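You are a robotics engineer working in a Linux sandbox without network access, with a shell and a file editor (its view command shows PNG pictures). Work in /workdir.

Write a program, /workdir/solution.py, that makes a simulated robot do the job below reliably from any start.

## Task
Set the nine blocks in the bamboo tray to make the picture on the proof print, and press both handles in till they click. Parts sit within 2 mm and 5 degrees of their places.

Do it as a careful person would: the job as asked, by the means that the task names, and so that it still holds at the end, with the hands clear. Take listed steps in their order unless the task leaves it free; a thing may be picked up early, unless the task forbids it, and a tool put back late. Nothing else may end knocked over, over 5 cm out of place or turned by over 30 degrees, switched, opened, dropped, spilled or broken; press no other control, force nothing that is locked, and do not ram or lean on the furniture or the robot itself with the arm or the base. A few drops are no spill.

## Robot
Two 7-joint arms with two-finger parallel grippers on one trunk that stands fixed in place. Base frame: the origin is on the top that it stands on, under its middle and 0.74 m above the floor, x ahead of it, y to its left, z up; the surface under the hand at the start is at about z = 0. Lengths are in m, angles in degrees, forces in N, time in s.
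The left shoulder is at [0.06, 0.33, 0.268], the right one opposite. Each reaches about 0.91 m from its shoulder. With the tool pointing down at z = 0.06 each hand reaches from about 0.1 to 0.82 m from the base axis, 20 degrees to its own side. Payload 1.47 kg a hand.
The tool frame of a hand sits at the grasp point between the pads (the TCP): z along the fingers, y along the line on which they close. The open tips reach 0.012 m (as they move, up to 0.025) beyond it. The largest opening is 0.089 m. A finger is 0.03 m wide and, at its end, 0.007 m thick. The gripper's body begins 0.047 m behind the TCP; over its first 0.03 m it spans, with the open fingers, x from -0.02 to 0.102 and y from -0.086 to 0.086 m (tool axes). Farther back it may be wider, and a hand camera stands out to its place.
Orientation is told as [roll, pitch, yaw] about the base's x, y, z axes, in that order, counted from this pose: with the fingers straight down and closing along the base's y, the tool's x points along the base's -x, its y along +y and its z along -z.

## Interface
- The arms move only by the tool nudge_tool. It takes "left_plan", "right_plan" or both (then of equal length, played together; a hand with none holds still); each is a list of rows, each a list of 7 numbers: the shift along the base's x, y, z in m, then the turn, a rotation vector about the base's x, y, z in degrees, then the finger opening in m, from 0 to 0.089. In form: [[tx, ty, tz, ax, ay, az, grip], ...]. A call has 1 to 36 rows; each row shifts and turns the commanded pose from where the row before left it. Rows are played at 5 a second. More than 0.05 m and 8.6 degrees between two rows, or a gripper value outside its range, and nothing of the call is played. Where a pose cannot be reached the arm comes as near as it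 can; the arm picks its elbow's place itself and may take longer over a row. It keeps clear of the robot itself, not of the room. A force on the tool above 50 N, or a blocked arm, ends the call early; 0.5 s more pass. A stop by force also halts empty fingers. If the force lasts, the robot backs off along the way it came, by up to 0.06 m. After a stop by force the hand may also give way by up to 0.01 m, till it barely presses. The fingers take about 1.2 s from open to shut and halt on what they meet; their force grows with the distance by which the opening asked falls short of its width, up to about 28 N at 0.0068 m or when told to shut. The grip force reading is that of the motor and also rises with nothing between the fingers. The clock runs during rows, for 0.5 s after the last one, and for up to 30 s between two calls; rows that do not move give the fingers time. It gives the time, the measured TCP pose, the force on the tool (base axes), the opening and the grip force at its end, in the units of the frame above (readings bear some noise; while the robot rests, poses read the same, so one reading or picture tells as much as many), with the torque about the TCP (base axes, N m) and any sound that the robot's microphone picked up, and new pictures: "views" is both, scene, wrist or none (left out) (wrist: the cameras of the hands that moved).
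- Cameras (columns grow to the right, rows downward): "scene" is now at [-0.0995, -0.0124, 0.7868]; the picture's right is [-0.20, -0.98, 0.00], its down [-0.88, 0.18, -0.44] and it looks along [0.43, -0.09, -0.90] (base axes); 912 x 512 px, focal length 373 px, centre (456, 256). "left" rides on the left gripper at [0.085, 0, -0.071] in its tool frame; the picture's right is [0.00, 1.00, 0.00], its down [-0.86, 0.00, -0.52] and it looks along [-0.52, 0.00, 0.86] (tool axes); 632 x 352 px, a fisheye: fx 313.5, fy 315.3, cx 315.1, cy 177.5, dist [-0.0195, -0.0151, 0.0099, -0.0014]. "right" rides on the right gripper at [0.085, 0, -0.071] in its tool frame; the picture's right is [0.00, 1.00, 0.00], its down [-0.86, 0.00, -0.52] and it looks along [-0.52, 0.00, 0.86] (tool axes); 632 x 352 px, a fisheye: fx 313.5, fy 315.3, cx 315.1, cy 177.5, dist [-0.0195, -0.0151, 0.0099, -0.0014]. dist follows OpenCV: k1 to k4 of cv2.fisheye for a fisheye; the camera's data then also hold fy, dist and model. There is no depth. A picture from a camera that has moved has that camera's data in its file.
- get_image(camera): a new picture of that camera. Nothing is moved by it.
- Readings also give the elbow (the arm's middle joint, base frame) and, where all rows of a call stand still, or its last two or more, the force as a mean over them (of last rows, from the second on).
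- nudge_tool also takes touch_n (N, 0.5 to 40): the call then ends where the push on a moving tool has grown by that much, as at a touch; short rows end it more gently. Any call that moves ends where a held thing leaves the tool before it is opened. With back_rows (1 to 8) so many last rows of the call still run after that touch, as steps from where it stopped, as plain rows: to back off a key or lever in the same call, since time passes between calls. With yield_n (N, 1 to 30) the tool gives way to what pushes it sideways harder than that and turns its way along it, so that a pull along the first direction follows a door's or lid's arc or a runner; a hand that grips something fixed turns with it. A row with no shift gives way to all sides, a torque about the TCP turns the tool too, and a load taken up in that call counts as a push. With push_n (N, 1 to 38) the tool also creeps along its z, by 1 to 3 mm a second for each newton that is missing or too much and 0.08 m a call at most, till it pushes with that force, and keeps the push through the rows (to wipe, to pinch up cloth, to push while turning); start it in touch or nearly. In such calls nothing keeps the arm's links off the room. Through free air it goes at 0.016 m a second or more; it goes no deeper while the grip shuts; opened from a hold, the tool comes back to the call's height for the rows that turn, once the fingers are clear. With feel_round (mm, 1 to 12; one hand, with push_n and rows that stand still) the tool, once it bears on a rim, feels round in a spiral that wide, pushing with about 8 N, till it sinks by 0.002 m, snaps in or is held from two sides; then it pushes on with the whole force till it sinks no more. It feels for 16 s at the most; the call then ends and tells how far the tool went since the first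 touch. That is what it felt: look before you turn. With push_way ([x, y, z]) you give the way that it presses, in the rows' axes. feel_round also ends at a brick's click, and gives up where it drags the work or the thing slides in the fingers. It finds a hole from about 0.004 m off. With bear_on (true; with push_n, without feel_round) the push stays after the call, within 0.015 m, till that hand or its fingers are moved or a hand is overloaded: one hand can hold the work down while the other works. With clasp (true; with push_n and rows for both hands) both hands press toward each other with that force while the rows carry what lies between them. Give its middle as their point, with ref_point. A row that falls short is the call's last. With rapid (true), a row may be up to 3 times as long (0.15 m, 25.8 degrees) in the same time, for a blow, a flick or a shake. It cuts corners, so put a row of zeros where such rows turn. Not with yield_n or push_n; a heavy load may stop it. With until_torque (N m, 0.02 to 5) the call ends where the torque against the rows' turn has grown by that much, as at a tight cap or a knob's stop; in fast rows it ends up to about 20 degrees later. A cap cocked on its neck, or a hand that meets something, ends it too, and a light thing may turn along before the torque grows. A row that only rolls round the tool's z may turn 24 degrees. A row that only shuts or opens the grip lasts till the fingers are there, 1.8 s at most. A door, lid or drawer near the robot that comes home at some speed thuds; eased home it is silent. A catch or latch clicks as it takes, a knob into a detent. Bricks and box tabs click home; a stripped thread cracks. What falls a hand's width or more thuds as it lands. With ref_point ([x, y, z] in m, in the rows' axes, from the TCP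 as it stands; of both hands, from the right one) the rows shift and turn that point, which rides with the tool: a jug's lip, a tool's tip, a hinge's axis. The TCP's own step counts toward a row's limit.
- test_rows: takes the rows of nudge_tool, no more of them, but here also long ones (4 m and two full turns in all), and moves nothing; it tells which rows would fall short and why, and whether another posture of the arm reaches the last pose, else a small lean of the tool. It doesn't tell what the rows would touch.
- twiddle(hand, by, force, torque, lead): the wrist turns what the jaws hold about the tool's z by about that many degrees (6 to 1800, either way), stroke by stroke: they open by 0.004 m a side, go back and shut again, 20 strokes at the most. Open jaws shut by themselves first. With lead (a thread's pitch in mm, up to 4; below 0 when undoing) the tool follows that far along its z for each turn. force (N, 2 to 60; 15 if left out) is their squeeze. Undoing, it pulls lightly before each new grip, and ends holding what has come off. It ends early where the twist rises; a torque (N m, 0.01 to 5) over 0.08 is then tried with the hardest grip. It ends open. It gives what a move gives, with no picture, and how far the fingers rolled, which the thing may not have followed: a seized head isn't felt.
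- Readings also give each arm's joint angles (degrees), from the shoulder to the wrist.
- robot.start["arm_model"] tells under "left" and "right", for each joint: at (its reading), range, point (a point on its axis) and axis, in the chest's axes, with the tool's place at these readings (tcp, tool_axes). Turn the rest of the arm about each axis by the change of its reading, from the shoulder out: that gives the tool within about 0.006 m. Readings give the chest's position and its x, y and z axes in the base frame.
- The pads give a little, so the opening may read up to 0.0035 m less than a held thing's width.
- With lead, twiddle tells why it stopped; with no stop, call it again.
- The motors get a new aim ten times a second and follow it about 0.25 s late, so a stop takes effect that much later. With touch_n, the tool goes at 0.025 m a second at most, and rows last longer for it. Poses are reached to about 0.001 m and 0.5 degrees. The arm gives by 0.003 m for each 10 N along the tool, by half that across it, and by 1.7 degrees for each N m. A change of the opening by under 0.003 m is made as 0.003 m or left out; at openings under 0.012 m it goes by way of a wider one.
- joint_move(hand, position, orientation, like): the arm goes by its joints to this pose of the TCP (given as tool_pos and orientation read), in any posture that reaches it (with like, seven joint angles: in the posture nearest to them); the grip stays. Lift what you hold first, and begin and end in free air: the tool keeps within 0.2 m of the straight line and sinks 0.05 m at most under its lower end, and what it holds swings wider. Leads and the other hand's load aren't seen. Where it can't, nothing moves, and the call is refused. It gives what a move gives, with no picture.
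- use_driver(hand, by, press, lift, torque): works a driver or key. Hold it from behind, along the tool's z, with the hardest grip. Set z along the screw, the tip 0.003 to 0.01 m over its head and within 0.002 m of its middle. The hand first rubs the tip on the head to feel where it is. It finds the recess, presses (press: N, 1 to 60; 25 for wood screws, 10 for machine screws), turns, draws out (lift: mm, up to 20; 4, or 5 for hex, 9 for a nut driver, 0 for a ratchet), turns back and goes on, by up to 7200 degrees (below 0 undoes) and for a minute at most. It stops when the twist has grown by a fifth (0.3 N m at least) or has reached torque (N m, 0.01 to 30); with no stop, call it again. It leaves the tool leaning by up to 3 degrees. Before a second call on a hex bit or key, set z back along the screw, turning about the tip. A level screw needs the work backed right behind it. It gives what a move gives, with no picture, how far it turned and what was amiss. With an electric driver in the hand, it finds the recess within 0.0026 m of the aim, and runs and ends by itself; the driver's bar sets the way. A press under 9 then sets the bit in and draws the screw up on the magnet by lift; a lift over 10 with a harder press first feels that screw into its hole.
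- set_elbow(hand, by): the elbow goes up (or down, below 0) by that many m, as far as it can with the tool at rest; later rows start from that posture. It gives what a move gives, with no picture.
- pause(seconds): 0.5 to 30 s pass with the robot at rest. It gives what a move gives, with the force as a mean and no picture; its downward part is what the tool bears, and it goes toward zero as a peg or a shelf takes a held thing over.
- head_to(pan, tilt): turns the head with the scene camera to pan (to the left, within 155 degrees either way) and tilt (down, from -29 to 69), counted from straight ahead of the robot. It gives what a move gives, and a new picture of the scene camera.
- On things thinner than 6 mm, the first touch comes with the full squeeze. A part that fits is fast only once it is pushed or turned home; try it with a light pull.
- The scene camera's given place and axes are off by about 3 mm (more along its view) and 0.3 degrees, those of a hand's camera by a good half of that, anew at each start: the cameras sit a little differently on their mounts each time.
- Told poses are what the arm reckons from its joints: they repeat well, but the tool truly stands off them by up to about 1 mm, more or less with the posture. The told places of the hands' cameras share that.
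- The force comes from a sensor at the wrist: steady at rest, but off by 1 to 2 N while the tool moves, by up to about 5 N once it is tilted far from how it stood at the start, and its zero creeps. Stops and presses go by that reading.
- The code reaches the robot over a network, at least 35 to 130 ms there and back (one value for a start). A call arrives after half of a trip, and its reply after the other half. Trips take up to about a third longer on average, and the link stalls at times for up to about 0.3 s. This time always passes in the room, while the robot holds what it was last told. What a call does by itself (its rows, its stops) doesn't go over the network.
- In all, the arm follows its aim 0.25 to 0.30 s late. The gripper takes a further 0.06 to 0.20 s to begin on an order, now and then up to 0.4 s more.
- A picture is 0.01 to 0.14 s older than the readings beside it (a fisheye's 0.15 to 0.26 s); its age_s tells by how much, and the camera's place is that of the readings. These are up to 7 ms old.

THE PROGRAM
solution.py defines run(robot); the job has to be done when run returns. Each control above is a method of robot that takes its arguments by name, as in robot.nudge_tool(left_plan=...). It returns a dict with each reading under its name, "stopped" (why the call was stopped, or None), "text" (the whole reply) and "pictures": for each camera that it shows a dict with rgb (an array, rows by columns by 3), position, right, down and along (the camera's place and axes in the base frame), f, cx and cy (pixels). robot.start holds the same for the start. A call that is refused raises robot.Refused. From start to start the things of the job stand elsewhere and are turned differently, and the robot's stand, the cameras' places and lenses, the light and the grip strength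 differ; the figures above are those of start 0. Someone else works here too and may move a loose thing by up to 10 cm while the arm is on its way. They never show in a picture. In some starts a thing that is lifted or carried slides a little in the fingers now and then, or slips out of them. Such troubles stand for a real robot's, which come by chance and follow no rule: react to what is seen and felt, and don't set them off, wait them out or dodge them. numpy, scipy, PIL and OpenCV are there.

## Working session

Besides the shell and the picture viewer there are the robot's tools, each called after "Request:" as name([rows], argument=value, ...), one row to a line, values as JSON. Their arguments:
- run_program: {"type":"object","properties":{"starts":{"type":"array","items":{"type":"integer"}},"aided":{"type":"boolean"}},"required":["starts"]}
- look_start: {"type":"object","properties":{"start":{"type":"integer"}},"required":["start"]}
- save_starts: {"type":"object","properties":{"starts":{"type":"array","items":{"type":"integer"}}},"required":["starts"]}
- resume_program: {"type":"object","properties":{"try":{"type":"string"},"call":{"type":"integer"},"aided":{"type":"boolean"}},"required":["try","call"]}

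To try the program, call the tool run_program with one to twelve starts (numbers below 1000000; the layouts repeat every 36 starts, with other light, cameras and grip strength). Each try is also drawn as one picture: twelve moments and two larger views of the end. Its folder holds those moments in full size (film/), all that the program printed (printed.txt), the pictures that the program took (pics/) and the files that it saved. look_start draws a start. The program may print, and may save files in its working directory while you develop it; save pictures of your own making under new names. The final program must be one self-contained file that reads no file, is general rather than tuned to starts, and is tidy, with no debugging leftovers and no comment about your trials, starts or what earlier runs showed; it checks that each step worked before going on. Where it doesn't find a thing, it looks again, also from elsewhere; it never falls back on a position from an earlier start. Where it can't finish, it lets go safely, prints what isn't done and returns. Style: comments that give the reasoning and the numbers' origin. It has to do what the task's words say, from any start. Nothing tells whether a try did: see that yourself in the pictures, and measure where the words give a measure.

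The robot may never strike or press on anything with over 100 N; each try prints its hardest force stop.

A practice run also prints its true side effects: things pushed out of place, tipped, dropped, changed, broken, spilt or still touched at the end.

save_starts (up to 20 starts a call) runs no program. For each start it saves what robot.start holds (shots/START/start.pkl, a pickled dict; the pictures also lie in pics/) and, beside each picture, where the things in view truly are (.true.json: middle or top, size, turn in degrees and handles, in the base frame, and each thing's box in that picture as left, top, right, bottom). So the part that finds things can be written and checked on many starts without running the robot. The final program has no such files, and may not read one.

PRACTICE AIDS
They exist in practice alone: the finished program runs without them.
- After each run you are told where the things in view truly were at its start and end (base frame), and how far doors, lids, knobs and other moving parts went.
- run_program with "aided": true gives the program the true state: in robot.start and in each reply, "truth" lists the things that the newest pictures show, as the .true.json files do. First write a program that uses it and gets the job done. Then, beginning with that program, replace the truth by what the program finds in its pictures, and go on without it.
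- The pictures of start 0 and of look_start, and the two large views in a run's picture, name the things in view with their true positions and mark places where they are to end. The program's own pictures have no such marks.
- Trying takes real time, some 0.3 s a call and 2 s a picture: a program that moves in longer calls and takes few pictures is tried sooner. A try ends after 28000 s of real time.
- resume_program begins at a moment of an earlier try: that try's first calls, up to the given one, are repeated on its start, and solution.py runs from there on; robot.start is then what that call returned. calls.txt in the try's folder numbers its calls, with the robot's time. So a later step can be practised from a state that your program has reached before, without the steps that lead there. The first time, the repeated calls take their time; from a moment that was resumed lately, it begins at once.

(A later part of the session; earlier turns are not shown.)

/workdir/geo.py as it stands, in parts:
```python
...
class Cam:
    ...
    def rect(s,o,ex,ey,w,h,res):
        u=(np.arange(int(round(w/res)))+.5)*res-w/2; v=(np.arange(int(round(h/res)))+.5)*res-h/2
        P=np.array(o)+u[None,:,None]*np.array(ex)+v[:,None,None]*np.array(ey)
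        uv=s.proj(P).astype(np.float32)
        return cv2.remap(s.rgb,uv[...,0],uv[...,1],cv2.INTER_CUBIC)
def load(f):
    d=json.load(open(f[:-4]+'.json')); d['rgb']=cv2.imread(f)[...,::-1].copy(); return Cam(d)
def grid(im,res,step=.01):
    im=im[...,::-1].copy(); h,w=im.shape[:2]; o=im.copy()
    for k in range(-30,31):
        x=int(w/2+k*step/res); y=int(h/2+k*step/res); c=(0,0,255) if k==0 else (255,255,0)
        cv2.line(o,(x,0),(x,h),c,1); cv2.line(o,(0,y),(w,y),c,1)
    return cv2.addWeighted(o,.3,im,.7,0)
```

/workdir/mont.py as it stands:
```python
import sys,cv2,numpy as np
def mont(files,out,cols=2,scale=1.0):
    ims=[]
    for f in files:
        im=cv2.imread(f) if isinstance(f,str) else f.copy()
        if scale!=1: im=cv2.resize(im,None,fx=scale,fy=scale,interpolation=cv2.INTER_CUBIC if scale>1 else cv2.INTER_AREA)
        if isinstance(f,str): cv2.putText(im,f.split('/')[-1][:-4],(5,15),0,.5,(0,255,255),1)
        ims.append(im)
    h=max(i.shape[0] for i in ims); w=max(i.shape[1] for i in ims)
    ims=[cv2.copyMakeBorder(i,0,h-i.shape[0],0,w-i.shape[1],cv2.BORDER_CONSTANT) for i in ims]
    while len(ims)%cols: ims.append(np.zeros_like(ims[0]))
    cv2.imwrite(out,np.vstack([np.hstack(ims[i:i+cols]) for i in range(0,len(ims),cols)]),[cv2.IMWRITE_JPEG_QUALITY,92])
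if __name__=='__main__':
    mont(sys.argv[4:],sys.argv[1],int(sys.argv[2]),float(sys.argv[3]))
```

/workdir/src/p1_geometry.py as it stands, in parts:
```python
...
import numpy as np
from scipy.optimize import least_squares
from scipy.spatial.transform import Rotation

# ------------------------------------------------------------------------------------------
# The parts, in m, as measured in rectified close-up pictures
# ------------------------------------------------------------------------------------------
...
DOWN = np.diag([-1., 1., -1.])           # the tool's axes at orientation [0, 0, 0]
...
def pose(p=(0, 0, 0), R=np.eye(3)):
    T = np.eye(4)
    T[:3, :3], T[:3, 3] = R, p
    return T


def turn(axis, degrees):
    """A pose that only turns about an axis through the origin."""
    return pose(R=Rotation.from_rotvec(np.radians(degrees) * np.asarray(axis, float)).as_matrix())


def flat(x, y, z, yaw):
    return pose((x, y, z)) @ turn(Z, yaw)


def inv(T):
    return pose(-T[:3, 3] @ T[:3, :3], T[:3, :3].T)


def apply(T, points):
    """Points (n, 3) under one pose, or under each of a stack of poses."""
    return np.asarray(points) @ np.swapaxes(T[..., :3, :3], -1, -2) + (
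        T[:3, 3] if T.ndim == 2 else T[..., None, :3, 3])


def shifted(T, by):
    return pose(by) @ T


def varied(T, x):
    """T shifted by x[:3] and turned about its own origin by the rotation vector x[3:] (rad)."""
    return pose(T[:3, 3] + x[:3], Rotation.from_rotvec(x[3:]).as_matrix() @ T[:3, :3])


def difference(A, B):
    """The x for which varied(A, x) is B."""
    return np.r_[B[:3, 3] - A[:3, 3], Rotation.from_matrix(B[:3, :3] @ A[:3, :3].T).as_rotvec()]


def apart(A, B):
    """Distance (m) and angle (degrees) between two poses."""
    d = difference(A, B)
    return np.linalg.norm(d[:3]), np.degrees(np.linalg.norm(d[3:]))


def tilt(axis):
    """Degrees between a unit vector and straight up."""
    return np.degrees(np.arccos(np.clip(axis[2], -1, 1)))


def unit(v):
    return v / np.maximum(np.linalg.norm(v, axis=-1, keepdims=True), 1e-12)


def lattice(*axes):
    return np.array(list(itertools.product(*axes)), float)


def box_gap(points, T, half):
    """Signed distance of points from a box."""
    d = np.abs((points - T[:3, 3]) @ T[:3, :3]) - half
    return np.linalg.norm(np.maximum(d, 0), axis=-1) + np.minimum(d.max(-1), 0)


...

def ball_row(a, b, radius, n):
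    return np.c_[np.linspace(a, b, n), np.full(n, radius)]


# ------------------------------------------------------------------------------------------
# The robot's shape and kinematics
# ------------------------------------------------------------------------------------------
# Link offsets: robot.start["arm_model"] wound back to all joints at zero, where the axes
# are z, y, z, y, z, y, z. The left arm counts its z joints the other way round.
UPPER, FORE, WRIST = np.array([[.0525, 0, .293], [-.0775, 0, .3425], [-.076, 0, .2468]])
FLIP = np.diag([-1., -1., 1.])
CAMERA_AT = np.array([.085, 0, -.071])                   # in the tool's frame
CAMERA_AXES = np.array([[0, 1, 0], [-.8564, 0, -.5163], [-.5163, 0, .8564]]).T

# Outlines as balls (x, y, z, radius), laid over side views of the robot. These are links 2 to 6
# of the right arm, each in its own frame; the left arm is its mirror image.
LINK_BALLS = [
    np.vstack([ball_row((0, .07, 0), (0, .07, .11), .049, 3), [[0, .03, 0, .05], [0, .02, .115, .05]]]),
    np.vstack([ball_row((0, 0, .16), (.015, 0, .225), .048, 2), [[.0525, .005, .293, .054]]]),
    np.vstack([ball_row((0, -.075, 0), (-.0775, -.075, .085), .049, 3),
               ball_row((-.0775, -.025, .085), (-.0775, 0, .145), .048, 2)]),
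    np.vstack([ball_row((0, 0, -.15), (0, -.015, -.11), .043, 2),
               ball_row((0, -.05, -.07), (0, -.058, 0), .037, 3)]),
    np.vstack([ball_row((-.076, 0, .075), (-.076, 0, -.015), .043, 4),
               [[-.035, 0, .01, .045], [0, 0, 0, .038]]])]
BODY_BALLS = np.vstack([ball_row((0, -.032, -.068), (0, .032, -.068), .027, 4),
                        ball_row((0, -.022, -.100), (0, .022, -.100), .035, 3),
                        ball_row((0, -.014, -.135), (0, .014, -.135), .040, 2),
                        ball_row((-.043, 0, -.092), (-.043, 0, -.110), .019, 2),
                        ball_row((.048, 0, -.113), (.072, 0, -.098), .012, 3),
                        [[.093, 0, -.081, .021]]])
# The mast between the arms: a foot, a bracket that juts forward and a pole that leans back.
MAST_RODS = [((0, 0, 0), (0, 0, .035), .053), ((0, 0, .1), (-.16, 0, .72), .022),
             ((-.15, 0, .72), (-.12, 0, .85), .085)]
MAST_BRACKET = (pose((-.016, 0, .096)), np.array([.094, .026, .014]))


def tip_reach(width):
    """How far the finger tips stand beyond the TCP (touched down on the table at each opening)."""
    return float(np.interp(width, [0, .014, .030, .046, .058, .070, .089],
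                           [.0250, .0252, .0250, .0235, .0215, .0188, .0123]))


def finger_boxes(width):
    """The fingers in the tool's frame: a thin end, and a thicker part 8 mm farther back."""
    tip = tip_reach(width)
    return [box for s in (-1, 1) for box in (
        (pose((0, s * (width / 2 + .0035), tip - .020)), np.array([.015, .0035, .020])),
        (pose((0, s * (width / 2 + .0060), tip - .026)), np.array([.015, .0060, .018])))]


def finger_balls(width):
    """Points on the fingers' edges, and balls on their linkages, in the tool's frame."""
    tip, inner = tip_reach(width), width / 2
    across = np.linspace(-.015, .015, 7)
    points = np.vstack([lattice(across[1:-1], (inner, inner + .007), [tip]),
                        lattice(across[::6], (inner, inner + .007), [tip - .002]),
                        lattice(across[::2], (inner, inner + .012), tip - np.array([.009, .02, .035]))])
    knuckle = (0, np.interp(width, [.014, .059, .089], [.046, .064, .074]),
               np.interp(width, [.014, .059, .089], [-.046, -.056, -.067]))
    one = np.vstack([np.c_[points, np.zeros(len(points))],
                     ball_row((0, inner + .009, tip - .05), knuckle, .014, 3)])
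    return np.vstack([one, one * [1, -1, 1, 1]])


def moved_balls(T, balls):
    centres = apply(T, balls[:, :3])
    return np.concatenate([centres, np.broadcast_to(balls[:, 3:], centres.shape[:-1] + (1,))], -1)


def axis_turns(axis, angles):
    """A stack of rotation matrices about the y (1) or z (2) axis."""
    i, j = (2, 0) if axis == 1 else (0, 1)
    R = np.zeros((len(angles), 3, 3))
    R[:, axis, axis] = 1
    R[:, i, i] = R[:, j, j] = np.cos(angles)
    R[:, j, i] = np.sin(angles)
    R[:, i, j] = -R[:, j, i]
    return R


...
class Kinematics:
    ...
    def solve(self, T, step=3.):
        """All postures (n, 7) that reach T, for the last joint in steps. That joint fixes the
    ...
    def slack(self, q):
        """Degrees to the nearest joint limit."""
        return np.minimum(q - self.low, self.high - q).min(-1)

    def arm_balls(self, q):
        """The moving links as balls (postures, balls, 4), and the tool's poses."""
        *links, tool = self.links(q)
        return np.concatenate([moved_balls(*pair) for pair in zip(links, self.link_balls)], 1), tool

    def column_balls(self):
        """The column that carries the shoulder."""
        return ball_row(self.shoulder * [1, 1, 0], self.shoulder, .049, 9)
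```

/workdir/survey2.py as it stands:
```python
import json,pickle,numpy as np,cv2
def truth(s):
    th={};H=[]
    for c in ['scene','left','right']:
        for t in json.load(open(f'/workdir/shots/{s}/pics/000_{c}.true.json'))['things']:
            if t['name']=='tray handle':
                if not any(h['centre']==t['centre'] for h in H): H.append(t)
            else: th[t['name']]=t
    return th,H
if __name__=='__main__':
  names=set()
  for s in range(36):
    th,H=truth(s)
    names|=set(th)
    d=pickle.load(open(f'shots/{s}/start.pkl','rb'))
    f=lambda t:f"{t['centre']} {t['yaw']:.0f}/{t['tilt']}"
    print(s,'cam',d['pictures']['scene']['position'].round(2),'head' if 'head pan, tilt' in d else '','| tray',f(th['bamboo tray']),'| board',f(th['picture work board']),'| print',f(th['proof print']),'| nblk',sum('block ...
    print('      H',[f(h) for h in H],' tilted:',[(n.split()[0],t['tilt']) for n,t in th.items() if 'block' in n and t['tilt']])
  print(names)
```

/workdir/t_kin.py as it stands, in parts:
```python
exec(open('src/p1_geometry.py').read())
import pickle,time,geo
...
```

```bash
cd /workdir && python3 - <<'E'
import re
s=open('src/p1_geometry.py').read()
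a=s.index('def box_gap'); b=s.index('def ball_row')
s=s[:a]+'''def ball_row(a, b, radius, n):
    return np.c_[np.linspace(a, b, n), np.full(n, radius)]


def dots(points):
    """Points as balls (x, y, z, radius) of no size."""
    return np.c_[points, np.zeros(len(points))]


def moved_balls(T, balls):
    centres = apply(T, balls[:, :3])
    return np.concatenate([centres, np.broadcast_to(balls[:, 3:], centres.shape[:-1] + (1,))], -1)


def moved_boxes(T, boxes):
    return [(T @ at, half) for at, half in boxes]


class Solids:
    """Boxes (pose, half sizes) and balls that stand in the way of a hand, or of a view."""

    def __init__(self, boxes=(), balls=()):
        self.boxes, self.balls = list(boxes), np.reshape(balls, (-1, 4))
        poses = np.reshape([inv(T) for T, _ in self.boxes], (-1, 4, 4))
        self.into = poses[:, :3].transpose(2, 1, 0).reshape(4, -1)
        self.half = np.reshape([half for _, half in self.boxes], (-1, 3)).T

    def __add__(self, other):
        return Solids(self.boxes + other.boxes, np.vstack([self.balls, other.balls]))

    def local(self, points):
        """The points in the frame of each box, as (points, 3, boxes)."""
        return (points @ self.into[:3] + self.into[3]).reshape(len(points), 3, -1)

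    def gap(self, balls):
        """The least distance to any solid, for each set (..., n, 4) of balls."""
        every = balls.reshape(-1, 4)
        d = np.abs(self.local(every[:, :3])) - self.half
        to_boxes = np.sqrt((np.maximum(d, 0) ** 2).sum(1)) + np.minimum(d.max(1), 0)
        to_balls = cdist(every[:, :3], self.balls[:, :3]) - self.balls[:, 3]
        least = np.minimum(to_boxes.min(1, initial=1), to_balls.min(1, initial=1))
        return (least - every[:, 3]).reshape(balls.shape[:-1]).min(-1)

    def hide(self, eye, points):
        """For each point: does the line from the eye to it pass through a solid?"""
        start = self.local(eye[None])
        way = self.local(points) - start + 1e-12
        a, b = (-self.half - start) / way, (self.half - start) / way
        enters, leaves = np.minimum(a, b).max(1), np.maximum(a, b).min(1)
        to = self.balls[:, :3] - eye
        along = unit(points - eye) @ to.T
        near = np.clip(along, 0, np.linalg.norm(points - eye, axis=1, keepdims=True))
        return (((enters < leaves) & (enters < 1) & (leaves > 0)).any(1)
                | ((to ** 2).sum(1) - 2 * near * along + near ** 2 < self.balls[:, 3] ** 2).any(1))


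'''+s[s.index('# ------------------------------------------------------------------------------------------\n# The robot\'s shape'):]
a=s.index('MAST_RODS'); b=s.index('def tip_reach')
s=s[:a]+'''MAST = Solids([(pose((-.016, 0, .096)), np.array([.094, .026, .014]))],
              np.vstack([ball_row((0, 0, 0), (0, 0, .035), .053, 3),
                         ball_row((0, 0, .1), (-.16, 0, .72), .024, 26),
                         ball_row((-.15, 0, .72), (-.12, 0, .85), .085, 3)]))


'''+s[b:]
a=s.rindex('def moved_balls'); b=s.index('def axis_turns')
s=s[:a]+s[b:]
s=s.replace("np.vstack([np.c_[points, np.zeros(len(points))],\n                     ball_row((0, inner + .009, tip - .05), knuckle, .014, 3)])","np.vstack([dots(points), ball_row((0, inner + .009, tip - .05), knuckle, .014, 3)])")
s=s.replace("from scipy.optimize import least_squares\n","from scipy.sparse.csgraph import dijkstra\nfrom scipy.spatial.distance import cdist\n")
open('src/p1_geometry.py','w').write(s)
E
cat > src/p3_motion.py <<'E'
# ------------------------------------------------------------------------------------------
# Moving the arms
# ------------------------------------------------------------------------------------------
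OPEN = .089
CEILING_OF_PARTS = .068      # a handle that is seated in the tray, the tallest part, ends at 0.064
CRUISE = .085                # the lowest point of hand and load at the ends of a long move
ARM_GAP, FINGER_GAP = .010, .0015      # kept round the ball outlines, and at the tips in a grasp
JOINT_WEIGHTS = np.array([1, 1, .7, .7, .4, .4, .3])     # about how far each joint moves things


class Trouble(Exception):
    """A step didn't work out; the caller looks again and tries anew."""


class Arm(Kinematics):
    def __init__(self, side, start):
        super().__init__(side, start)
        self.side, self.outward = side, np.sign(self.shoulder[1])
        self.opening, self.load = OPEN, None         # the opening asked, and the part held
        self.read(start)
        self.aim = self.tool
        self.waypoints = self.spread_postures()

    def read(self, reply):
        angles = Rotation.from_euler('xyz', reply[self.side + '_orientation'], degrees=True)
        self.tool = pose(reply[self.side + '_tool_pos'], angles.as_matrix() @ DOWN)
        self.q = np.array(reply[self.side + '_joint angles'])
        self.width = reply[self.side + '_grip_width']
        self.force = np.array(reply[self.side + '_ft_force'])

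    def spread_postures(self, count=500):
        """Postures with the hand pointing about down over the work area, to route through."""
        rng, found = np.random.default_rng(0), []
        while len(found) < count:
            place = rng.uniform((.1, -.2, .12), (.5, .55, rng.choice((.16, .42)))) * (1, self.outward, 1)
            q = self.solve(varied(flat(*place, rng.uniform(0, 360)) @ pose(R=DOWN),
                                  np.r_[0, 0, 0, rng.normal(0, .15, 3)]), 12)
            q = q[self.slack(q) > 10]
            found += list(rng.permutation(q)[:2])
        return np.array(found)

    def hand_balls(self, width=None):
        """Gripper and load in the tool's frame; with a width, the bare gripper at that opening."""
        balls = [BODY_BALLS, finger_balls(self.width if width is None else width)]
        if self.load and width is None:
            balls.append(moved_balls(self.load.in_hand, self.load.outline))
        return np.vstack(balls)

    def solids(self, q=None, width=None):
        """The whole arm as an obstacle."""
        links, tool = self.arm_balls(self.q if q is None else q)
        tool = self.tool if q is None else tool[0]
        hand = self.hand_balls(width)
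        return Solids(moved_boxes(tool, finger_boxes(self.width if width is None else width)),
                      np.vstack([links[0], moved_balls(tool, hand[hand[:, 3] > 0])]))

    def own_gap(self, links, hand):
        """Distance of the wrist and the hand from this arm's own column and upper arm."""
        outer = np.concatenate([links[:, -len(LINK_BALLS[-1]):], hand[:, hand[0, :, 3] > 0]], 1)
        upper = links[:, :len(LINK_BALLS[0]) + len(LINK_BALLS[1])]
        between = np.linalg.norm(outer[:, :, None, :3] - upper[:, None, :, :3], axis=-1)
        return np.minimum((between - outer[:, :, None, 3] - upper[:, None, :, 3]).min((1, 2)),
                          Solids(balls=self.column_balls()).gap(np.concatenate([outer, hand], 1)))

    def postures(self, T, solids, hand):
        """The postures that reach T with the links clear, and how awkward each one is."""
        q = self.solve(T, 4)
        q = q[self.slack(q) > 5]
        if not len(q):
            return q, np.zeros(0)
        links, _ = self.arm_balls(q)
        gap = np.minimum(solids.gap(links), self.own_gap(
            links, np.broadcast_to(moved_balls(T, hand), (len(q), *hand.shape))))
        # The controller shifts the elbow a little during rows: so room to spare counts, and
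        # so does distance from the joint limits, a stretched elbow and a straight wrist.
        room = np.min([self.slack(q), q[:, 3] - 20, np.abs(q[:, 5]) - 10], 0)
        cost = 3 * np.maximum(25 - room, 0) + 2000 * np.maximum(.05 - gap, 0)
        return q[gap > ARM_GAP], cost[gap > ARM_GAP]

    def approach(self, poses, solids, hand):
        """Like postures, for the first pose, if the arm can go on from it to the others."""
        q, cost = self.postures(poses[-1], solids, hand)
        for T in poses[-2::-1]:
            if not len(q):
                break
            before, own = self.postures(T, solids, hand)
            jump = cdist(before, q, 'chebyshev')
            onward = np.where(jump < 25, cost, np.inf).min(1, initial=np.inf)
            q, cost = before[onward < np.inf], np.maximum(own, onward)[onward < np.inf]
        return q, cost

    def effort(self, q, cost, since=None):
        """The cost of the best of some postures, with the way there."""
        way = np.linalg.norm((q - (self.q if since is None else since)) * JOINT_WEIGHTS, axis=1)
        return np.min(cost + way, initial=np.inf)

    def route(self, goals, cost, solids):
        """Postures from here to the best goal, joined by clear straight lines in joint space.
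        Lines are checked only once they lie on the shortest route."""
        hand = self.hand_balls()

        def spare(q):
            links, tool = self.arm_balls(q)
            balls = moved_balls(tool, hand)
            lowest = (balls[..., 2] - balls[..., 3]).min(1)
            return np.min([solids.gap(links) - ARM_GAP, solids.gap(balls) - ARM_GAP,
                           self.own_gap(links, balls), lowest - CEILING_OF_PARTS], 0), lowest

        best = np.argsort(cost + np.linalg.norm((goals - self.q) * JOINT_WEIGHTS, axis=1))
        best = best[np.unique(np.round(goals[best] / 25), axis=0, return_index=True)[1]]
        nodes = np.vstack([self.q, goals[best], self.waypoints])
        room, lowest = spare(nodes)
        ends = np.arange(1, 1 + len(best))
        # Each stop costs a little, and with a load a high one costs more: what slips falls less far.
        toll = 10 + (600 * np.maximum(lowest - .12, 0) if self.load else 0 * lowest)
        length = cdist(nodes * JOINT_WEIGHTS, nodes * JOINT_WEIGHTS) + toll[:, None]
        length[:, 1 + len(best):][:, room[1 + len(best):] < 0] = np.inf
        clear = set()
        for _ in range(150):
            far, before = dijkstra(length, indices=0, return_predecessors=True)
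            path = [ends[np.argmin(far[ends] + cost[best])]]
            if far[path[0]] == np.inf:
                break
            while path[0]:
                path.insert(0, before[path[0]])
            for a, b in zip(path, path[1:]):
                if (a, b) not in clear:
                    steps = int(np.abs((nodes[b] - nodes[a]) * JOINT_WEIGHTS).sum() / 2.5) + 2
                    room_on_line, height = spare(np.linspace(nodes[a], nodes[b], steps))
                    too_high = self.load and height.max() > max(lowest[a], lowest[b]) + .06
                    # An end that is already tight may be left, or reached, by a line no tighter.
                    if too_high or room_on_line.min() < min(0, room[a], room[b]) - .001:
                        length[a, b] = np.inf
                        break
                    clear.add((a, b))
            else:
                return nodes[path]
        raise Trouble(f'no clear way for the {self.side} arm')


class Mover:
    """The robot's calls, with the readings kept."""

    def __init__(self, robot):
        self.robot = robot
        self.arms = self.left, self.right = Arm('left', robot.start), Arm('right', robot.start)

    def other(self, arm):
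        return self.right if arm is self.left else self.left

    def call(self, control, **arguments):
        try:
            reply = getattr(self.robot, control)(**arguments)
        except self.robot.Refused as refusal:
            raise Trouble(f'{control} was refused: {refusal}')
        for arm in self.arms:
            arm.read(reply)
            # Rows count from the commanded pose; after a stop that is no longer where they led.
            off, turned = apart(arm.aim, arm.tool)
            if reply['stopped'] or off > .003 or turned > 2:
                arm.aim = arm.tool
        return reply

    def swing(self, arm, route):
        """Follow a route. joint_move picks its own way, so it is given short pieces."""
        for a, b in zip(route, route[1:]):
            pieces = int(np.abs((b - a) * JOINT_WEIGHTS).max() / 35) + 1
            for q in np.linspace(a, b, pieces + 1)[1:]:
                arm.aim = T = arm.links(q)[-1][0]
                angles = Rotation.from_matrix(T[:3, :3] @ DOWN).as_euler('xyz', degrees=True)
                reply = self.call('joint_move', hand=arm.side, position=T[:3, 3].tolist(),
                                  orientation=angles.tolist(), like=q.tolist())
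                if reply['stopped'] or np.abs(arm.q - q).max() > 30:
                    raise Trouble(f'the {arm.side} arm stopped on its way: {reply["stopped"]}')

    def line(self, arm, T, step=.02, opening=None, **options):
        """Move the tool straight to T, in rows of at most that step."""
        arm.opening = arm.opening if opening is None else opening
        d = difference(arm.aim, T)
        rows = int(max(np.linalg.norm(d[:3]) / step, np.degrees(np.linalg.norm(d[3:])) / 6)) + 1
        rows = min(rows, 36)
        row = [*(d[:3] / rows).tolist(), *np.degrees(d[3:] / rows).tolist(), arm.opening]
        arm.aim = T
        return self.call('nudge_tool', **{arm.side + '_plan': [row] * rows}, **options)

    def grip(self, arm, opening):
        return self.line(arm, arm.aim, opening=opening)
E
cat > build.py <<'E'
import sys
def build(parts,out='solution.py'):
    open(out,'w').write('\n\n'.join(open(p).read().strip('\n')+'\n' for p in parts))
if __name__=='__main__':
    build(sys.argv[2:],sys.argv[1])
E
cat > t_motion.py <<'E'
import pickle,time,numpy as np
np.set_printoptions(precision=3,suppress=True,linewidth=200)
exec(open('src/p1_geometry.py').read()); exec(open('src/p3_motion.py').read())
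d=pickle.load(open('shots/0/start.pkl','rb'))
t=time.time(); L=Arm('left',d); R=Arm('right',d); print('init',time.time()-t)
sol=Solids([(pose((.7,0,.13)),np.array([.28,1,.14])),(pose((0,0,-.5)),np.array([2,2,.5])),(pose((0,-.98,0)),np.array([2,.5,2]))],L.column_balls())+MAST+L.solids()
R.q=R.solve(flat(.3,-.2,.3,0)@pose(R=DOWN))[10]
rng=np.random.default_rng(1)
for i in range(20):
    T=flat(rng.uniform(.1,.35),rng.uniform(-.45,.1),.11,rng.uniform(0,360))@pose(R=DOWN)
    t=time.time()
    q,c=R.approach([T,shifted(T,[0,0,-.08])],sol,R.hand_balls(.058)); t1=time.time()
    if not len(q): print(i,'none',T[:3,3]); continue
    try:
        r=R.route(q,c,sol)
    except Trouble as e: print(e); continue
    print(i,T[:3,3],len(q),round(c.min()),'t %.3f %.2f'%(t1-t,time.time()-t1),len(r),np.round(r[-1]),np.round(np.abs(np.diff(r,axis=0)).sum(0)))
    R.q=r[-1]
E
python3 t_motion.py
```

```text
init 0.2903437614440918
0 [0.228 0.073 0.11 ] 69 0 t 0.017 0.22 2 [  37.    4.   31.  134.   -3.   43. -162.] [ 6. 46. 41.  6.  3. 39. 18.]
1 [ 0.337 -0.278  0.11 ] 21 35 t 0.011 0.72 3 [-11. -29.  24. 163.  16.  45.  26.] [ 48.  75.  49.  29.  67.  34. 188.]
2 [ 0.307 -0.225  0.11 ] 20 23 t 0.015 0.12 2 [ -7. -35.  34. 165.  26.  48. -14.] [ 4.  6. 10.  2.  9.  4. 40.]
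3 [ 0.107 -0.036  0.11 ] 74 4 t 0.013 0.12 2 [ 16. -53.  67. 156.  54.  65.  26.] [23. 17. 33.  9. 28. 16. 40.]
4 [ 0.182 -0.016  0.11 ] 57 0 t 0.012 0.12 2 [ -3. -43.  72. 150.  49.  58. 102.] [19. 10.  5.  6.  4.  6. 76.]
5 none [ 0.213 -0.376  0.11 ]
6 none [ 0.151 -0.306  0.11 ]
7 [ 0.17  -0.183  0.11 ] 21 27 t 0.008 0.24 3 [ -24.  -37.   56.  158. -141.  -52.    6.] [ 51.  19.  16.   8. 190. 110.  96.]
8 [ 0.34  -0.051  0.11 ] 34 27 t 0.012 0.83 3 [-38. -23.  82. 141.  32.  47.   6.] [ 86.  14.  27.  18. 173. 100.   0.]
9 none [ 0.169 -0.362  0.11 ]
10 none [ 0.229 -0.386  0.11 ]
11 [ 0.294 -0.113  0.11 ] 53 0 t 0.013 0.17 2 [ -25.  -46.   69.  153.   51.   60. -146.] [ 13.  23.  14.  12.  19.  13. 152.]
12 [ 0.11  -0.159  0.11 ] 7 81 t 0.008 0.22 3 [  -2.  -38.   54.  159. -141.  -52. -146.] [ 23.  41.  31.  26. 192. 112.   8.]
13 [ 0.116 -0.097  0.11 ] 32 0 t 0.012 0.11 2 [ -21.  -47.   73.  150. -128.  -61.   66.] [ 18.   9.  18.  10.  14.   9. 212.]
14 [ 0.248 -0.307  0.11 ] 20 23 t 0.011 0.09 2 [ -69.  -34.   56.  156. -143.  -51.   14.] [49. 12. 16.  7. 15. 11. 52.]
15 [ 0.227 -0.169  0.11 ] 30 0 t 0.012 0.11 2 [ -51.  -45.   71.  151. -129.  -60.   70.] [18. 11. 15.  6. 14.  9. 56.]
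16 [0.137 0.001 0.11 ] 68 0 t 0.011 0.15 2 [ -40.  -45.   94.  127. -128.  -62.  138.] [11.  1. 23. 24.  2.  2. 68.]
17 [ 0.297 -0.345  0.11 ] 37 44 t 0.016 0.14 2 [-101.  -49.   72.  150. -126.  -63.    2.] [ 61.   4.  21.  23.   1.   0. 136.]
18 none [ 0.148 -0.405  0.11 ]
19 [0.315 0.032 0.11 ] 59 0 t 0.010 1.95 4 [-62. -11. 116. 132.  15.  44.  54.] [ 82.  75.  59.  30. 164. 107. 140.]
```

```bash
cd /workdir && cat > exp4.py <<'E'
import pickle, time
MOUNT = pose(CAMERA_AT, CAMERA_AXES)
class Exp(Mover):
    n=0
    def call(s,control,**a):
        r=super().call(control,**a); s.last=r; return r
    def room(s,arm,other=True):
        o=s.other(arm)
        return s.fixed+MAST+Solids(balls=o.column_balls())+(o.solids() if other else Solids())
    def snap(s,arm,tag):
        s.call('pause',seconds=.5)
        r=s.robot.get_image(camera=arm.side)
        d=dict(pic=r['pictures'][arm.side],side=arm.side,last={k:v for k,v in s.last.items() if k not in('pictures','truth')},truth=r.get('truth'))
        pickle.dump(d,open(f'v{s.n:02d}_{tag}.pkl','wb')); s.n+=1
        return r
    def go(s,arm,T):
        q,c=arm.postures(T,s.room(arm),arm.hand_balls())
        if not len(q): raise Trouble('no posture')
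        r=arm.route(q,c,s.room(arm)); t=s.last['time']; s.swing(arm,r)
        print('go',arm.side,T[:3,3].round(3),'nodes',len(r),'q',np.round(r[-1]),'err',np.round(arm.q-r[-1]),'dt',round(s.last['time']-t,1),np.round(difference(T,arm.tool)*[1e3,1e3,1e3,57,57,57],1))
    def park(s,arm):
        T=flat(.27,.36*arm.outward,.40,0)@pose(R=DOWN)
        best=min((flat(.27,.36*arm.outward,.40,y)@pose(R=DOWN) for y in range(0,360,45)),key=lambda T:arm.effort(*arm.postures(T,s.room(arm),arm.hand_balls())))
        if np.linalg.norm(arm.tool[:3,3]-T[:3,3])>.02: s.go(arm,best)
    def look(s,spot,dist,ways,arms,tag):
        best=(np.inf,)
        for arm in arms:
            sol=s.room(arm); hand=arm.hand_balls()
            for k,way in enumerate(ways):
                eye=spot+dist*way
                if (sol+Solids(balls=arm.column_balls())).hide(eye,spot+lattice((-.03,.03),(-.03,.03),(.02,))).any() and tag!='print': continue
                x=unit(np.cross(X,way))
                for roll in range(0,360,45):
                    T=pose(eye,np.c_[x,np.cross(-way,x),-way])@turn(Z,roll)@turn(X,-8)@inv(MOUNT)
                    b=moved_balls(T,hand)
                    if tilt(-T[:3,2])>55 or sol.gap(b)<.015: continue
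                    e=arm.effort(*arm.postures(T,sol,hand))+80*(k>0)
                    if e<best[0]: best=(e,arm,T)
        if best[0]==np.inf: print('cannot look',spot); return
        _,arm,T=best
        s.go(arm,T); s.snap(arm,tag)
def run(robot):
    np.set_printoptions(suppress=True,linewidth=200)
    s=Exp(robot); s.last=robot.start
    tr={t['name']:t for t in robot.start['truth']}
    p=tr['proof print']; b=tr['picture work board']
    P=flat(*p['centre'],p['yaw']); B=flat(*b['centre'],b['yaw'])
    s.fixed=Solids([(P,np.array([.15,.0965,.133])),(pose((0,0,-.5)),np.array([2,2,.5])),(B@pose((1.13,0,0)),np.array([.5,2,2])),(B@pose((0,.93,0)),np.array([2,.5,2]))])
    for arm in s.arms: s.line(arm,shifted(arm.tool,[0,0,.37-arm.tool[2,3]]),step=.04)
    ways=[Z]+[apply(turn(Z,a)@turn(Y,25),Z) for a in range(0,360,60)]
    for arm,spots in((s.right,[(.3,-.35),(.3,-.05),(.08,-.17),(.48,-.35)]),(s.left,[(.3,.25),(.08,.15),(.48,.25)])):
        try:
            s.park(s.other(arm))
            for sp in spots: s.look(np.array([*sp,0]),.33,ways,[arm],'survey')
            c=apply(P,[0,0,0]); n=P[:3,:3]@np.array([0,-.82,.57])
            s.look(c,.27,[n],[arm],'print')
        except Trouble as e: print('TROUBLE',e)
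    s.park(s.left)
    print('time',s.last['time'])
E
python3 build.py solution.py src/p1_geometry.py src/p3_motion.py exp4.py
```

```text
(no output)
```

Request:
run_program(starts=[0,21], aided=true)

```text
start 0: the program ran to its end; ended at 33 s after 27 calls; force stops 0; side effects: none; picture: runs/007_start0/film.png
truly, at the start (base frame, m): bamboo tray middle [0.265, -0.05, 0.019], turned -90.0 degrees; blue picture block middle [-0.01, -0.202, 0.006], turned 151.0 degrees; white picture block middle [0.315, 0.131, 0.017], turned -159.0 degrees; yellow picture block middle [0.222, 0.151, 0.017], turned -48.0 degrees; green picture block middle [0.243, -0.212, 0.017], turned 83.0 degrees; red picture block middle [0.418, 0.148, 0.006], turned -171.0 degrees; orange picture block middle [0.145, 0.125, 0.017], turned 13.0 degrees; teal picture block middle [0.297, -0.472, 0.006], turned 91.0 degrees; purple picture block middle [0.206, 0.303, 0.016], turned -63.0 degrees; pink picture block middle [0.291, 0.259, 0.017], turned -5.0 degrees; tray handle middle [0.198, -0.44, 0.013], turned -57.0 degrees; tray handle middle [0.346, -0.308, 0.018], turned 15.0 degrees; proof print middle [0.556, 0.012, 0.133], turned -90.0 degrees; picture work board middle [0.26, -0.05, 0.011], turned -90.0 degrees
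truly, at the end (base frame, m): bamboo tray middle [0.265, -0.05, 0.019], turned -90.0 degrees; blue picture block middle [-0.01, -0.202, 0.006], turned 151.0 degrees; white picture block middle [0.315, 0.131, 0.017], turned -159.0 degrees; yellow picture block middle [0.222, 0.151, 0.017], turned -48.0 degrees; green picture block middle [0.243, -0.212, 0.017], turned 83.0 degrees; red picture block middle [0.418, 0.148, 0.006], turned -171.0 degrees; orange picture block middle [0.145, 0.125, 0.017], turned 13.0 degrees; teal picture block middle [0.297, -0.472, 0.006], turned 91.0 degrees; purple picture block middle [0.206, 0.303, 0.016], turned -63.0 degrees; pink picture block middle [0.291, 0.259, 0.017], turned -5.0 degrees; tray handle middle [0.198, -0.44, 0.013], turned -57.0 degrees; tray handle middle [0.346, -0.308, 0.018], turned 15.0 degrees
go left [0.27 0.36 0.4 ] nodes 2 q [  51.  -59.  -24.  125.  -22.  111. -150.] err [-0. -0.  0.  0. -0. -0.  0.] dt 1.4 [-0.2  0.1  0.5 -0.1 -0.2 -0. ]
go right [ 0.336 -0.386  0.231] nodes 2 q [   6.  -21.  -23.  135.    4.   85. -150.] err [-0. -0. -0.  0. -0. -0.  0.] dt 2.4 [-0.4 -0.3  0.2  0.1 -0.2 -0.1]
go right [ 0.336 -0.086  0.231] nodes 2 q [  19.  -15.    9.  133.   26.   71. -118.] err [ 1. -0. -1.  0. -0. -0.  0.] dt 2.1 [-0.4  0.4 -0.1 -0.1 -0.1  0.1]
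go right [ 0.13  -0.17   0.231] nodes 2 q [  31.  -51.   10.  155.   21.   95. -146.] err [ 1. -0. -1.  0. -1. -0.  1.] dt 3.1 [-0.8  0.  -0.1 -0.  -0.3 -0.1]
go right [ 0.444 -0.386  0.231] nodes 2 q [ 18. -29. -33. 145.   6.  48. -62.] err [-0.  0.  0.  0.  0. -0. -0.] dt 2.9 [-0.3 -0.2 -0.7  0.  -0.  -0. ]
cannot look [0.556 0.012 0.133]
go right [ 0.27 -0.36  0.4 ] nodes 2 q [ 18. -50. -12. 126. -10. 103. -82.] err [ 1. -0. -0.  0. -0. -0.  0.] dt 2.2 [ 0.1  0.   0.4  0.1 -0.3 -0.1]
go left [0.336 0.286 0.231] nodes 2 q [  58.  -42.  -51.  139.  -11.   82. -114.] err [-1.  1.  1. -0.  1. -0. -1.] dt 1.9 [-0.3 -0.  -0.3  0.   0.5  0.2]
go left [0.13  0.15  0.231] nodes 2 q [  69.  -50.  -17.  155.    7.   86. -122.] err [-0. -0.  0.  0.  0. -0. -0.] dt 2.2 [-0.2  0.2 -0.3  0.1 -0.2  0.1]
go left [0.444 0.286 0.231] nodes 2 q [ 50. -41. -47. 149. -21.  45. -26.] err [-1.  1.  1.  0.  2. -0. -1.] dt 3.0 [ 0.   0.9 -0.4 -0.1  0.2  0.2]
cannot look [0.556 0.012 0.133]
go left [0.27 0.36 0.4 ] nodes 2 q [ 41. -56. -21. 125. -18. 108. -22.] err [-2.  0.  1.  0.  1. -1. -2.] dt 2.4 [-0.4  0.3 -0.5 -0.1 -0.4 -0.1]
time 33.4

start 21: the program ran to its end; ended at 40 s after 28 calls; force stops 0; side effects: none; picture: runs/007_start21/film.png
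truly, at the start (base frame, m): bamboo tray middle [0.345, 0.131, 0.019], turned -87.0 degrees; blue picture block middle [0.131, -0.027, 0.006], turned 111.0 degrees; white picture block middle [0.025, 0.159, 0.006], turned 22.0 degrees; yellow picture block middle [0.182, 0.407, 0.013], turned 64.0 degrees; green picture block middle [0.241, -0.059, 0.017], turned 150.0 degrees; red picture block middle [0.311, 0.497, 0.013], turned 62.0 degrees; orange picture block middle [0.48, 0.39, 0.012], turned -47.0 degrees; teal picture block middle [0.326, -0.241, 0.012], turned -162.0 degrees; purple picture block middle [0.408, 0.458, 0.017], turned -81.0 degrees; pink picture block middle [0.302, 0.332, 0.017], turned -164.0 degrees; tray handle middle [0.367, -0.084, 0.018], turned -84.0 degrees; tray handle middle [0.425, -0.266, 0.007], turned 133.0 degrees; proof print middle [0.619, 0.101, 0.133], turned -88.0 degrees; picture work board middle [0.34, 0.131, 0.011], turned -87.0 degrees; white printed t-shirt middle [0.236, 0.766, 0.024], its own corners (two of the hem, then the upper outer ends) [[0.228, 0.795, 0.001], [0.217, 0.773, 0.001], [0.259, 0.716, 0.001], [0.155, 0.782, 0.007]], the middle of its top edge [0.297, 0.766, 0.01], 23% lying open
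truly, at the end (base frame, m): bamboo tray middle [0.345, 0.131, 0.019], turned -87.0 degrees; blue picture block middle [0.131, -0.027, 0.006], turned 111.0 degrees; white picture block middle [0.025, 0.159, 0.006], turned 22.0 degrees; yellow picture block middle [0.182, 0.407, 0.013], turned 64.0 degrees; green picture block middle [0.241, -0.059, 0.017], turned 150.0 degrees; red picture block middle [0.311, 0.497, 0.013], turned 62.0 degrees; orange picture block middle [0.48, 0.39, 0.012], turned -47.0 degrees; teal picture block middle [0.326, -0.241, 0.012], turned -162.0 degrees; purple picture block middle [0.408, 0.458, 0.017], turned -81.0 degrees; pink picture block middle [0.302, 0.332, 0.017], turned -164.0 degrees; tray handle middle [0.367, -0.084, 0.018], turned -84.0 degrees; tray handle middle [0.425, -0.266, 0.007], turned 133.0 degrees
go left [0.27 0.36 0.4 ] nodes 2 q [-29. -50.  10. 126.   8. 103. 114.] err [-0. -0.  0.  0.  0. -0. -0.] dt 1.9 [-0.3 -0.2 -0.2 -0.  -0.3 -0.1]
go right [ 0.336 -0.314  0.231] nodes 2 q [  8. -22.   5. 137. -10.  85. 150.] err [-3. -0.  3.  0.  1. -0. -1.] dt 8.4 [ 0.1 -0.5  0.1  0.2  0.1 -0.1]
go right [ 0.264 -0.014  0.231] nodes 2 q [ 24. -16.  42. 130. -12.  70. 114.] err [-0.  0.  0. -0. -0.  0.  0.] dt 2.2 [-0.4  0.7  0.2 -0.1 -0.  -0.1]
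go right [ 0.08  -0.12   0.231] nodes 2 q [ 29. -48.  45. 142.  20.  97. 146.] err [-1. -1.  1.  0.  0.  0. -1.] dt 2.1 [-0.6  0.  -0.7  0.2 -0.4  0.4]
go right [ 0.444 -0.314  0.231] nodes 2 q [  8. -26.   3. 146. -24.  49.  70.] err [-2.  0.  1. -0.  1.  0. -1.] dt 2.7 [-0.2 -0.3  0.   0.   0.3 -0.2]
cannot look [0.619 0.101 0.133]
go right [ 0.27 -0.36  0.4 ] nodes 2 q [ -1. -48.  -3. 127.  -3. 102.  86.] err [-3. -0.  1.  0.  1. -0. -2.] dt 2.3 [-0.8 -0.2  0.5  0.  -0.3  0.3]
go left [0.3   0.2   0.231] nodes 2 q [-18. -46.  50. 142.  12.  80. 106.] err [ 1.  0. -0.  0. -0. -0.  1.] dt 2.0 [-0.6 -0.1 -0.3  0.   0.   0.1]
go left [0.116 0.114 0.231] nodes 2 q [-14. -70.  54. 139.  38. 116. 150.] err [-1. -1. -0. -0.  0.  1. -1.] dt 2.2 [-0.1  0.2  0.1 -0.1 -0.1  0.1]
go left [0.444 0.214 0.231] nodes 2 q [-45. -46.  63. 139.  25.  55.  46.] err [ 1.  1. -1.  0. -1. -0.  1.] dt 3.3 [-0.1  0.   0.3 -0.1  0.1  0.1]
cannot look [0.619 0.101 0.133]
go left [0.27 0.36 0.4 ] nodes 2 q [-47. -53.  17. 126.  14. 105.  58.] err [ 2.  0. -1.  0. -0. -0.  1.] dt 2.2 [-0.4 -0.2  0.  -0.1 -0.3 -0.1]
time 39.7
```

```bash
cd /workdir && ls runs/007_start0/pics | grep png | tr '\n' ' ' && python3 mont.py tmp/a.jpg 3 0.8 runs/007_start0/pics/000_left.png runs/007_start0/pics/000_right.png $(ls runs/007_start0/pics/*.png | grep -v 000_) runs/007_start21/pics/000_left.png runs/007_start21/pics/000_right.png $(ls runs/007_start21/pics/*.png | grep -v 000_)
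```

```text
000_left.png 000_right.png 000_scene.png 007_right.png 010_right.png 015_right.png 019_right.png 024_left.png 027_left.png 031_left.png 
```

View /workdir/tmp/a.jpg

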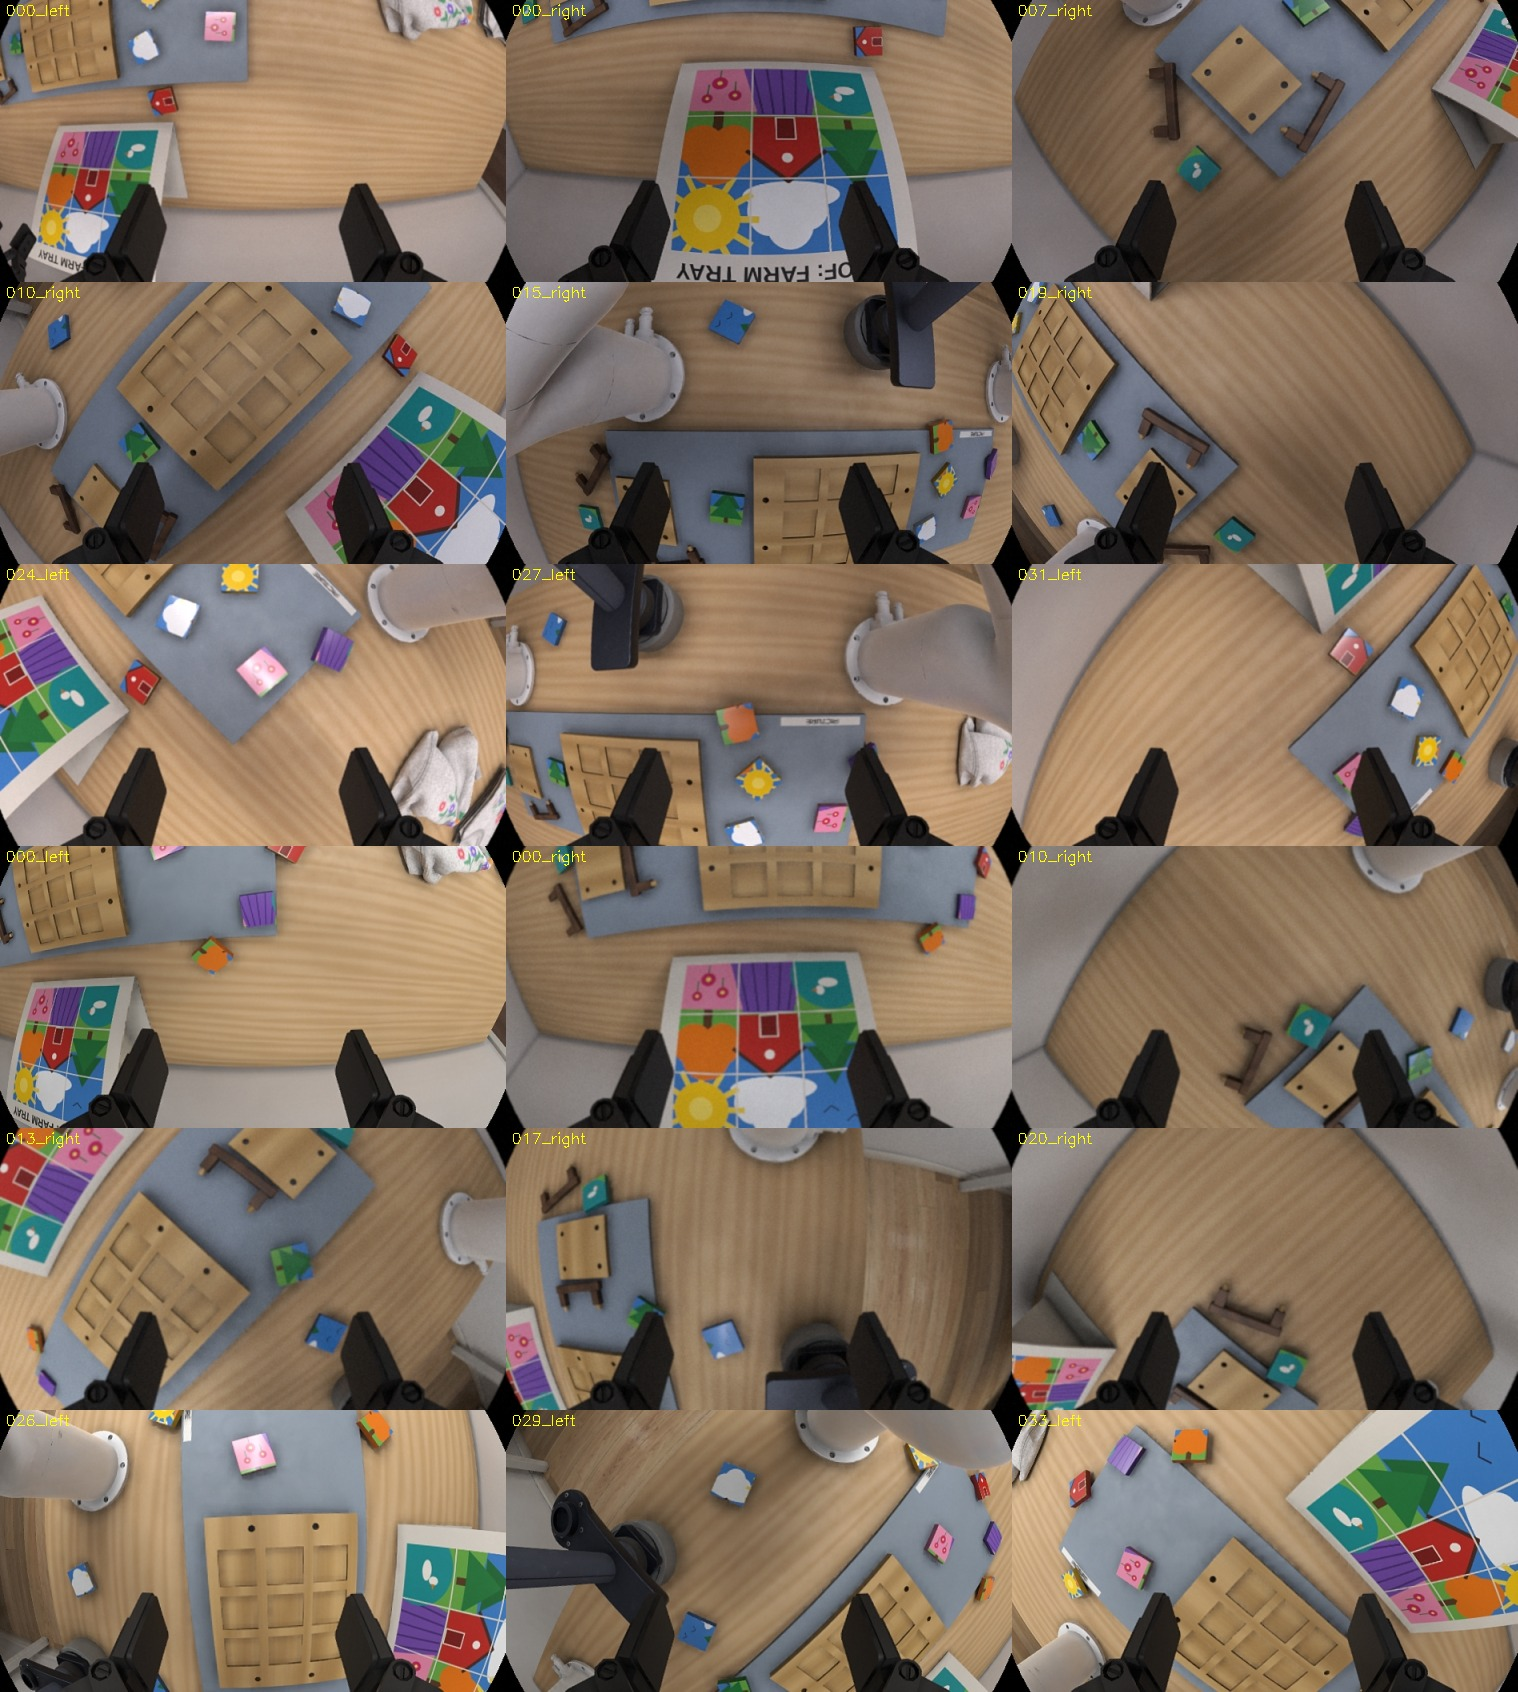

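```bash
cd /workdir && cat > t_rect.py <<'E'
from geo import *
from mont import mont
from survey2 import truth
th,_=truth(0); p=th['proof print']; print(p)
c=np.array(p['centre']); 
ims=[]
for f in ['runs/007_start0/pics/000_right.png','runs/004_start0/pics/045_right.png','runs/007_start0/pics/000_left.png']:
    cam=load(f)
    foot=np.array([c[0]-.0965,c[1],0.001]); top=np.array([c[0]-.001,c[1],.2655]); up=(top-foot)/np.linalg.norm(top-foot)
    ims.append(grid(cam.rect((foot+top)/2,[0,-1,0],-up,.32,.32,.0006),.0006))
mont(ims,'tmp/a.jpg',3)
ims=[]
cam=load('runs/007_start0/pics/007_right.png'); ims.append(grid(cam.rect([.26,-.34,.021],[0,-1,0],[-1,0,0],.2,.2,.0004),.0004))
cam=load('runs/007_start0/pics/015_right.png'); ims.append(grid(cam.rect([.06,-.33,.01],[0,-1,0],[-1,0,0],.3,.3,.0006),.0006))
cam=load('runs/007_start0/pics/027_left.png'); ims.append(grid(cam.rect([.06,.33,.01],[0,-1,0],[-1,0,0],.3,.3,.0006),.0006))
mont(ims,'tmp/b.jpg',3)
E
python3 t_rect.py
```

```text
{'name': 'proof print', 'centre': [0.556, 0.012, 0.133], 'size': [0.3, 0.193, 0.265], 'yaw': -90.0, 'tilt': 0, 'foot_top_z': [0.0, 0.265], 'box': [170, 85, 524, 353]}
```

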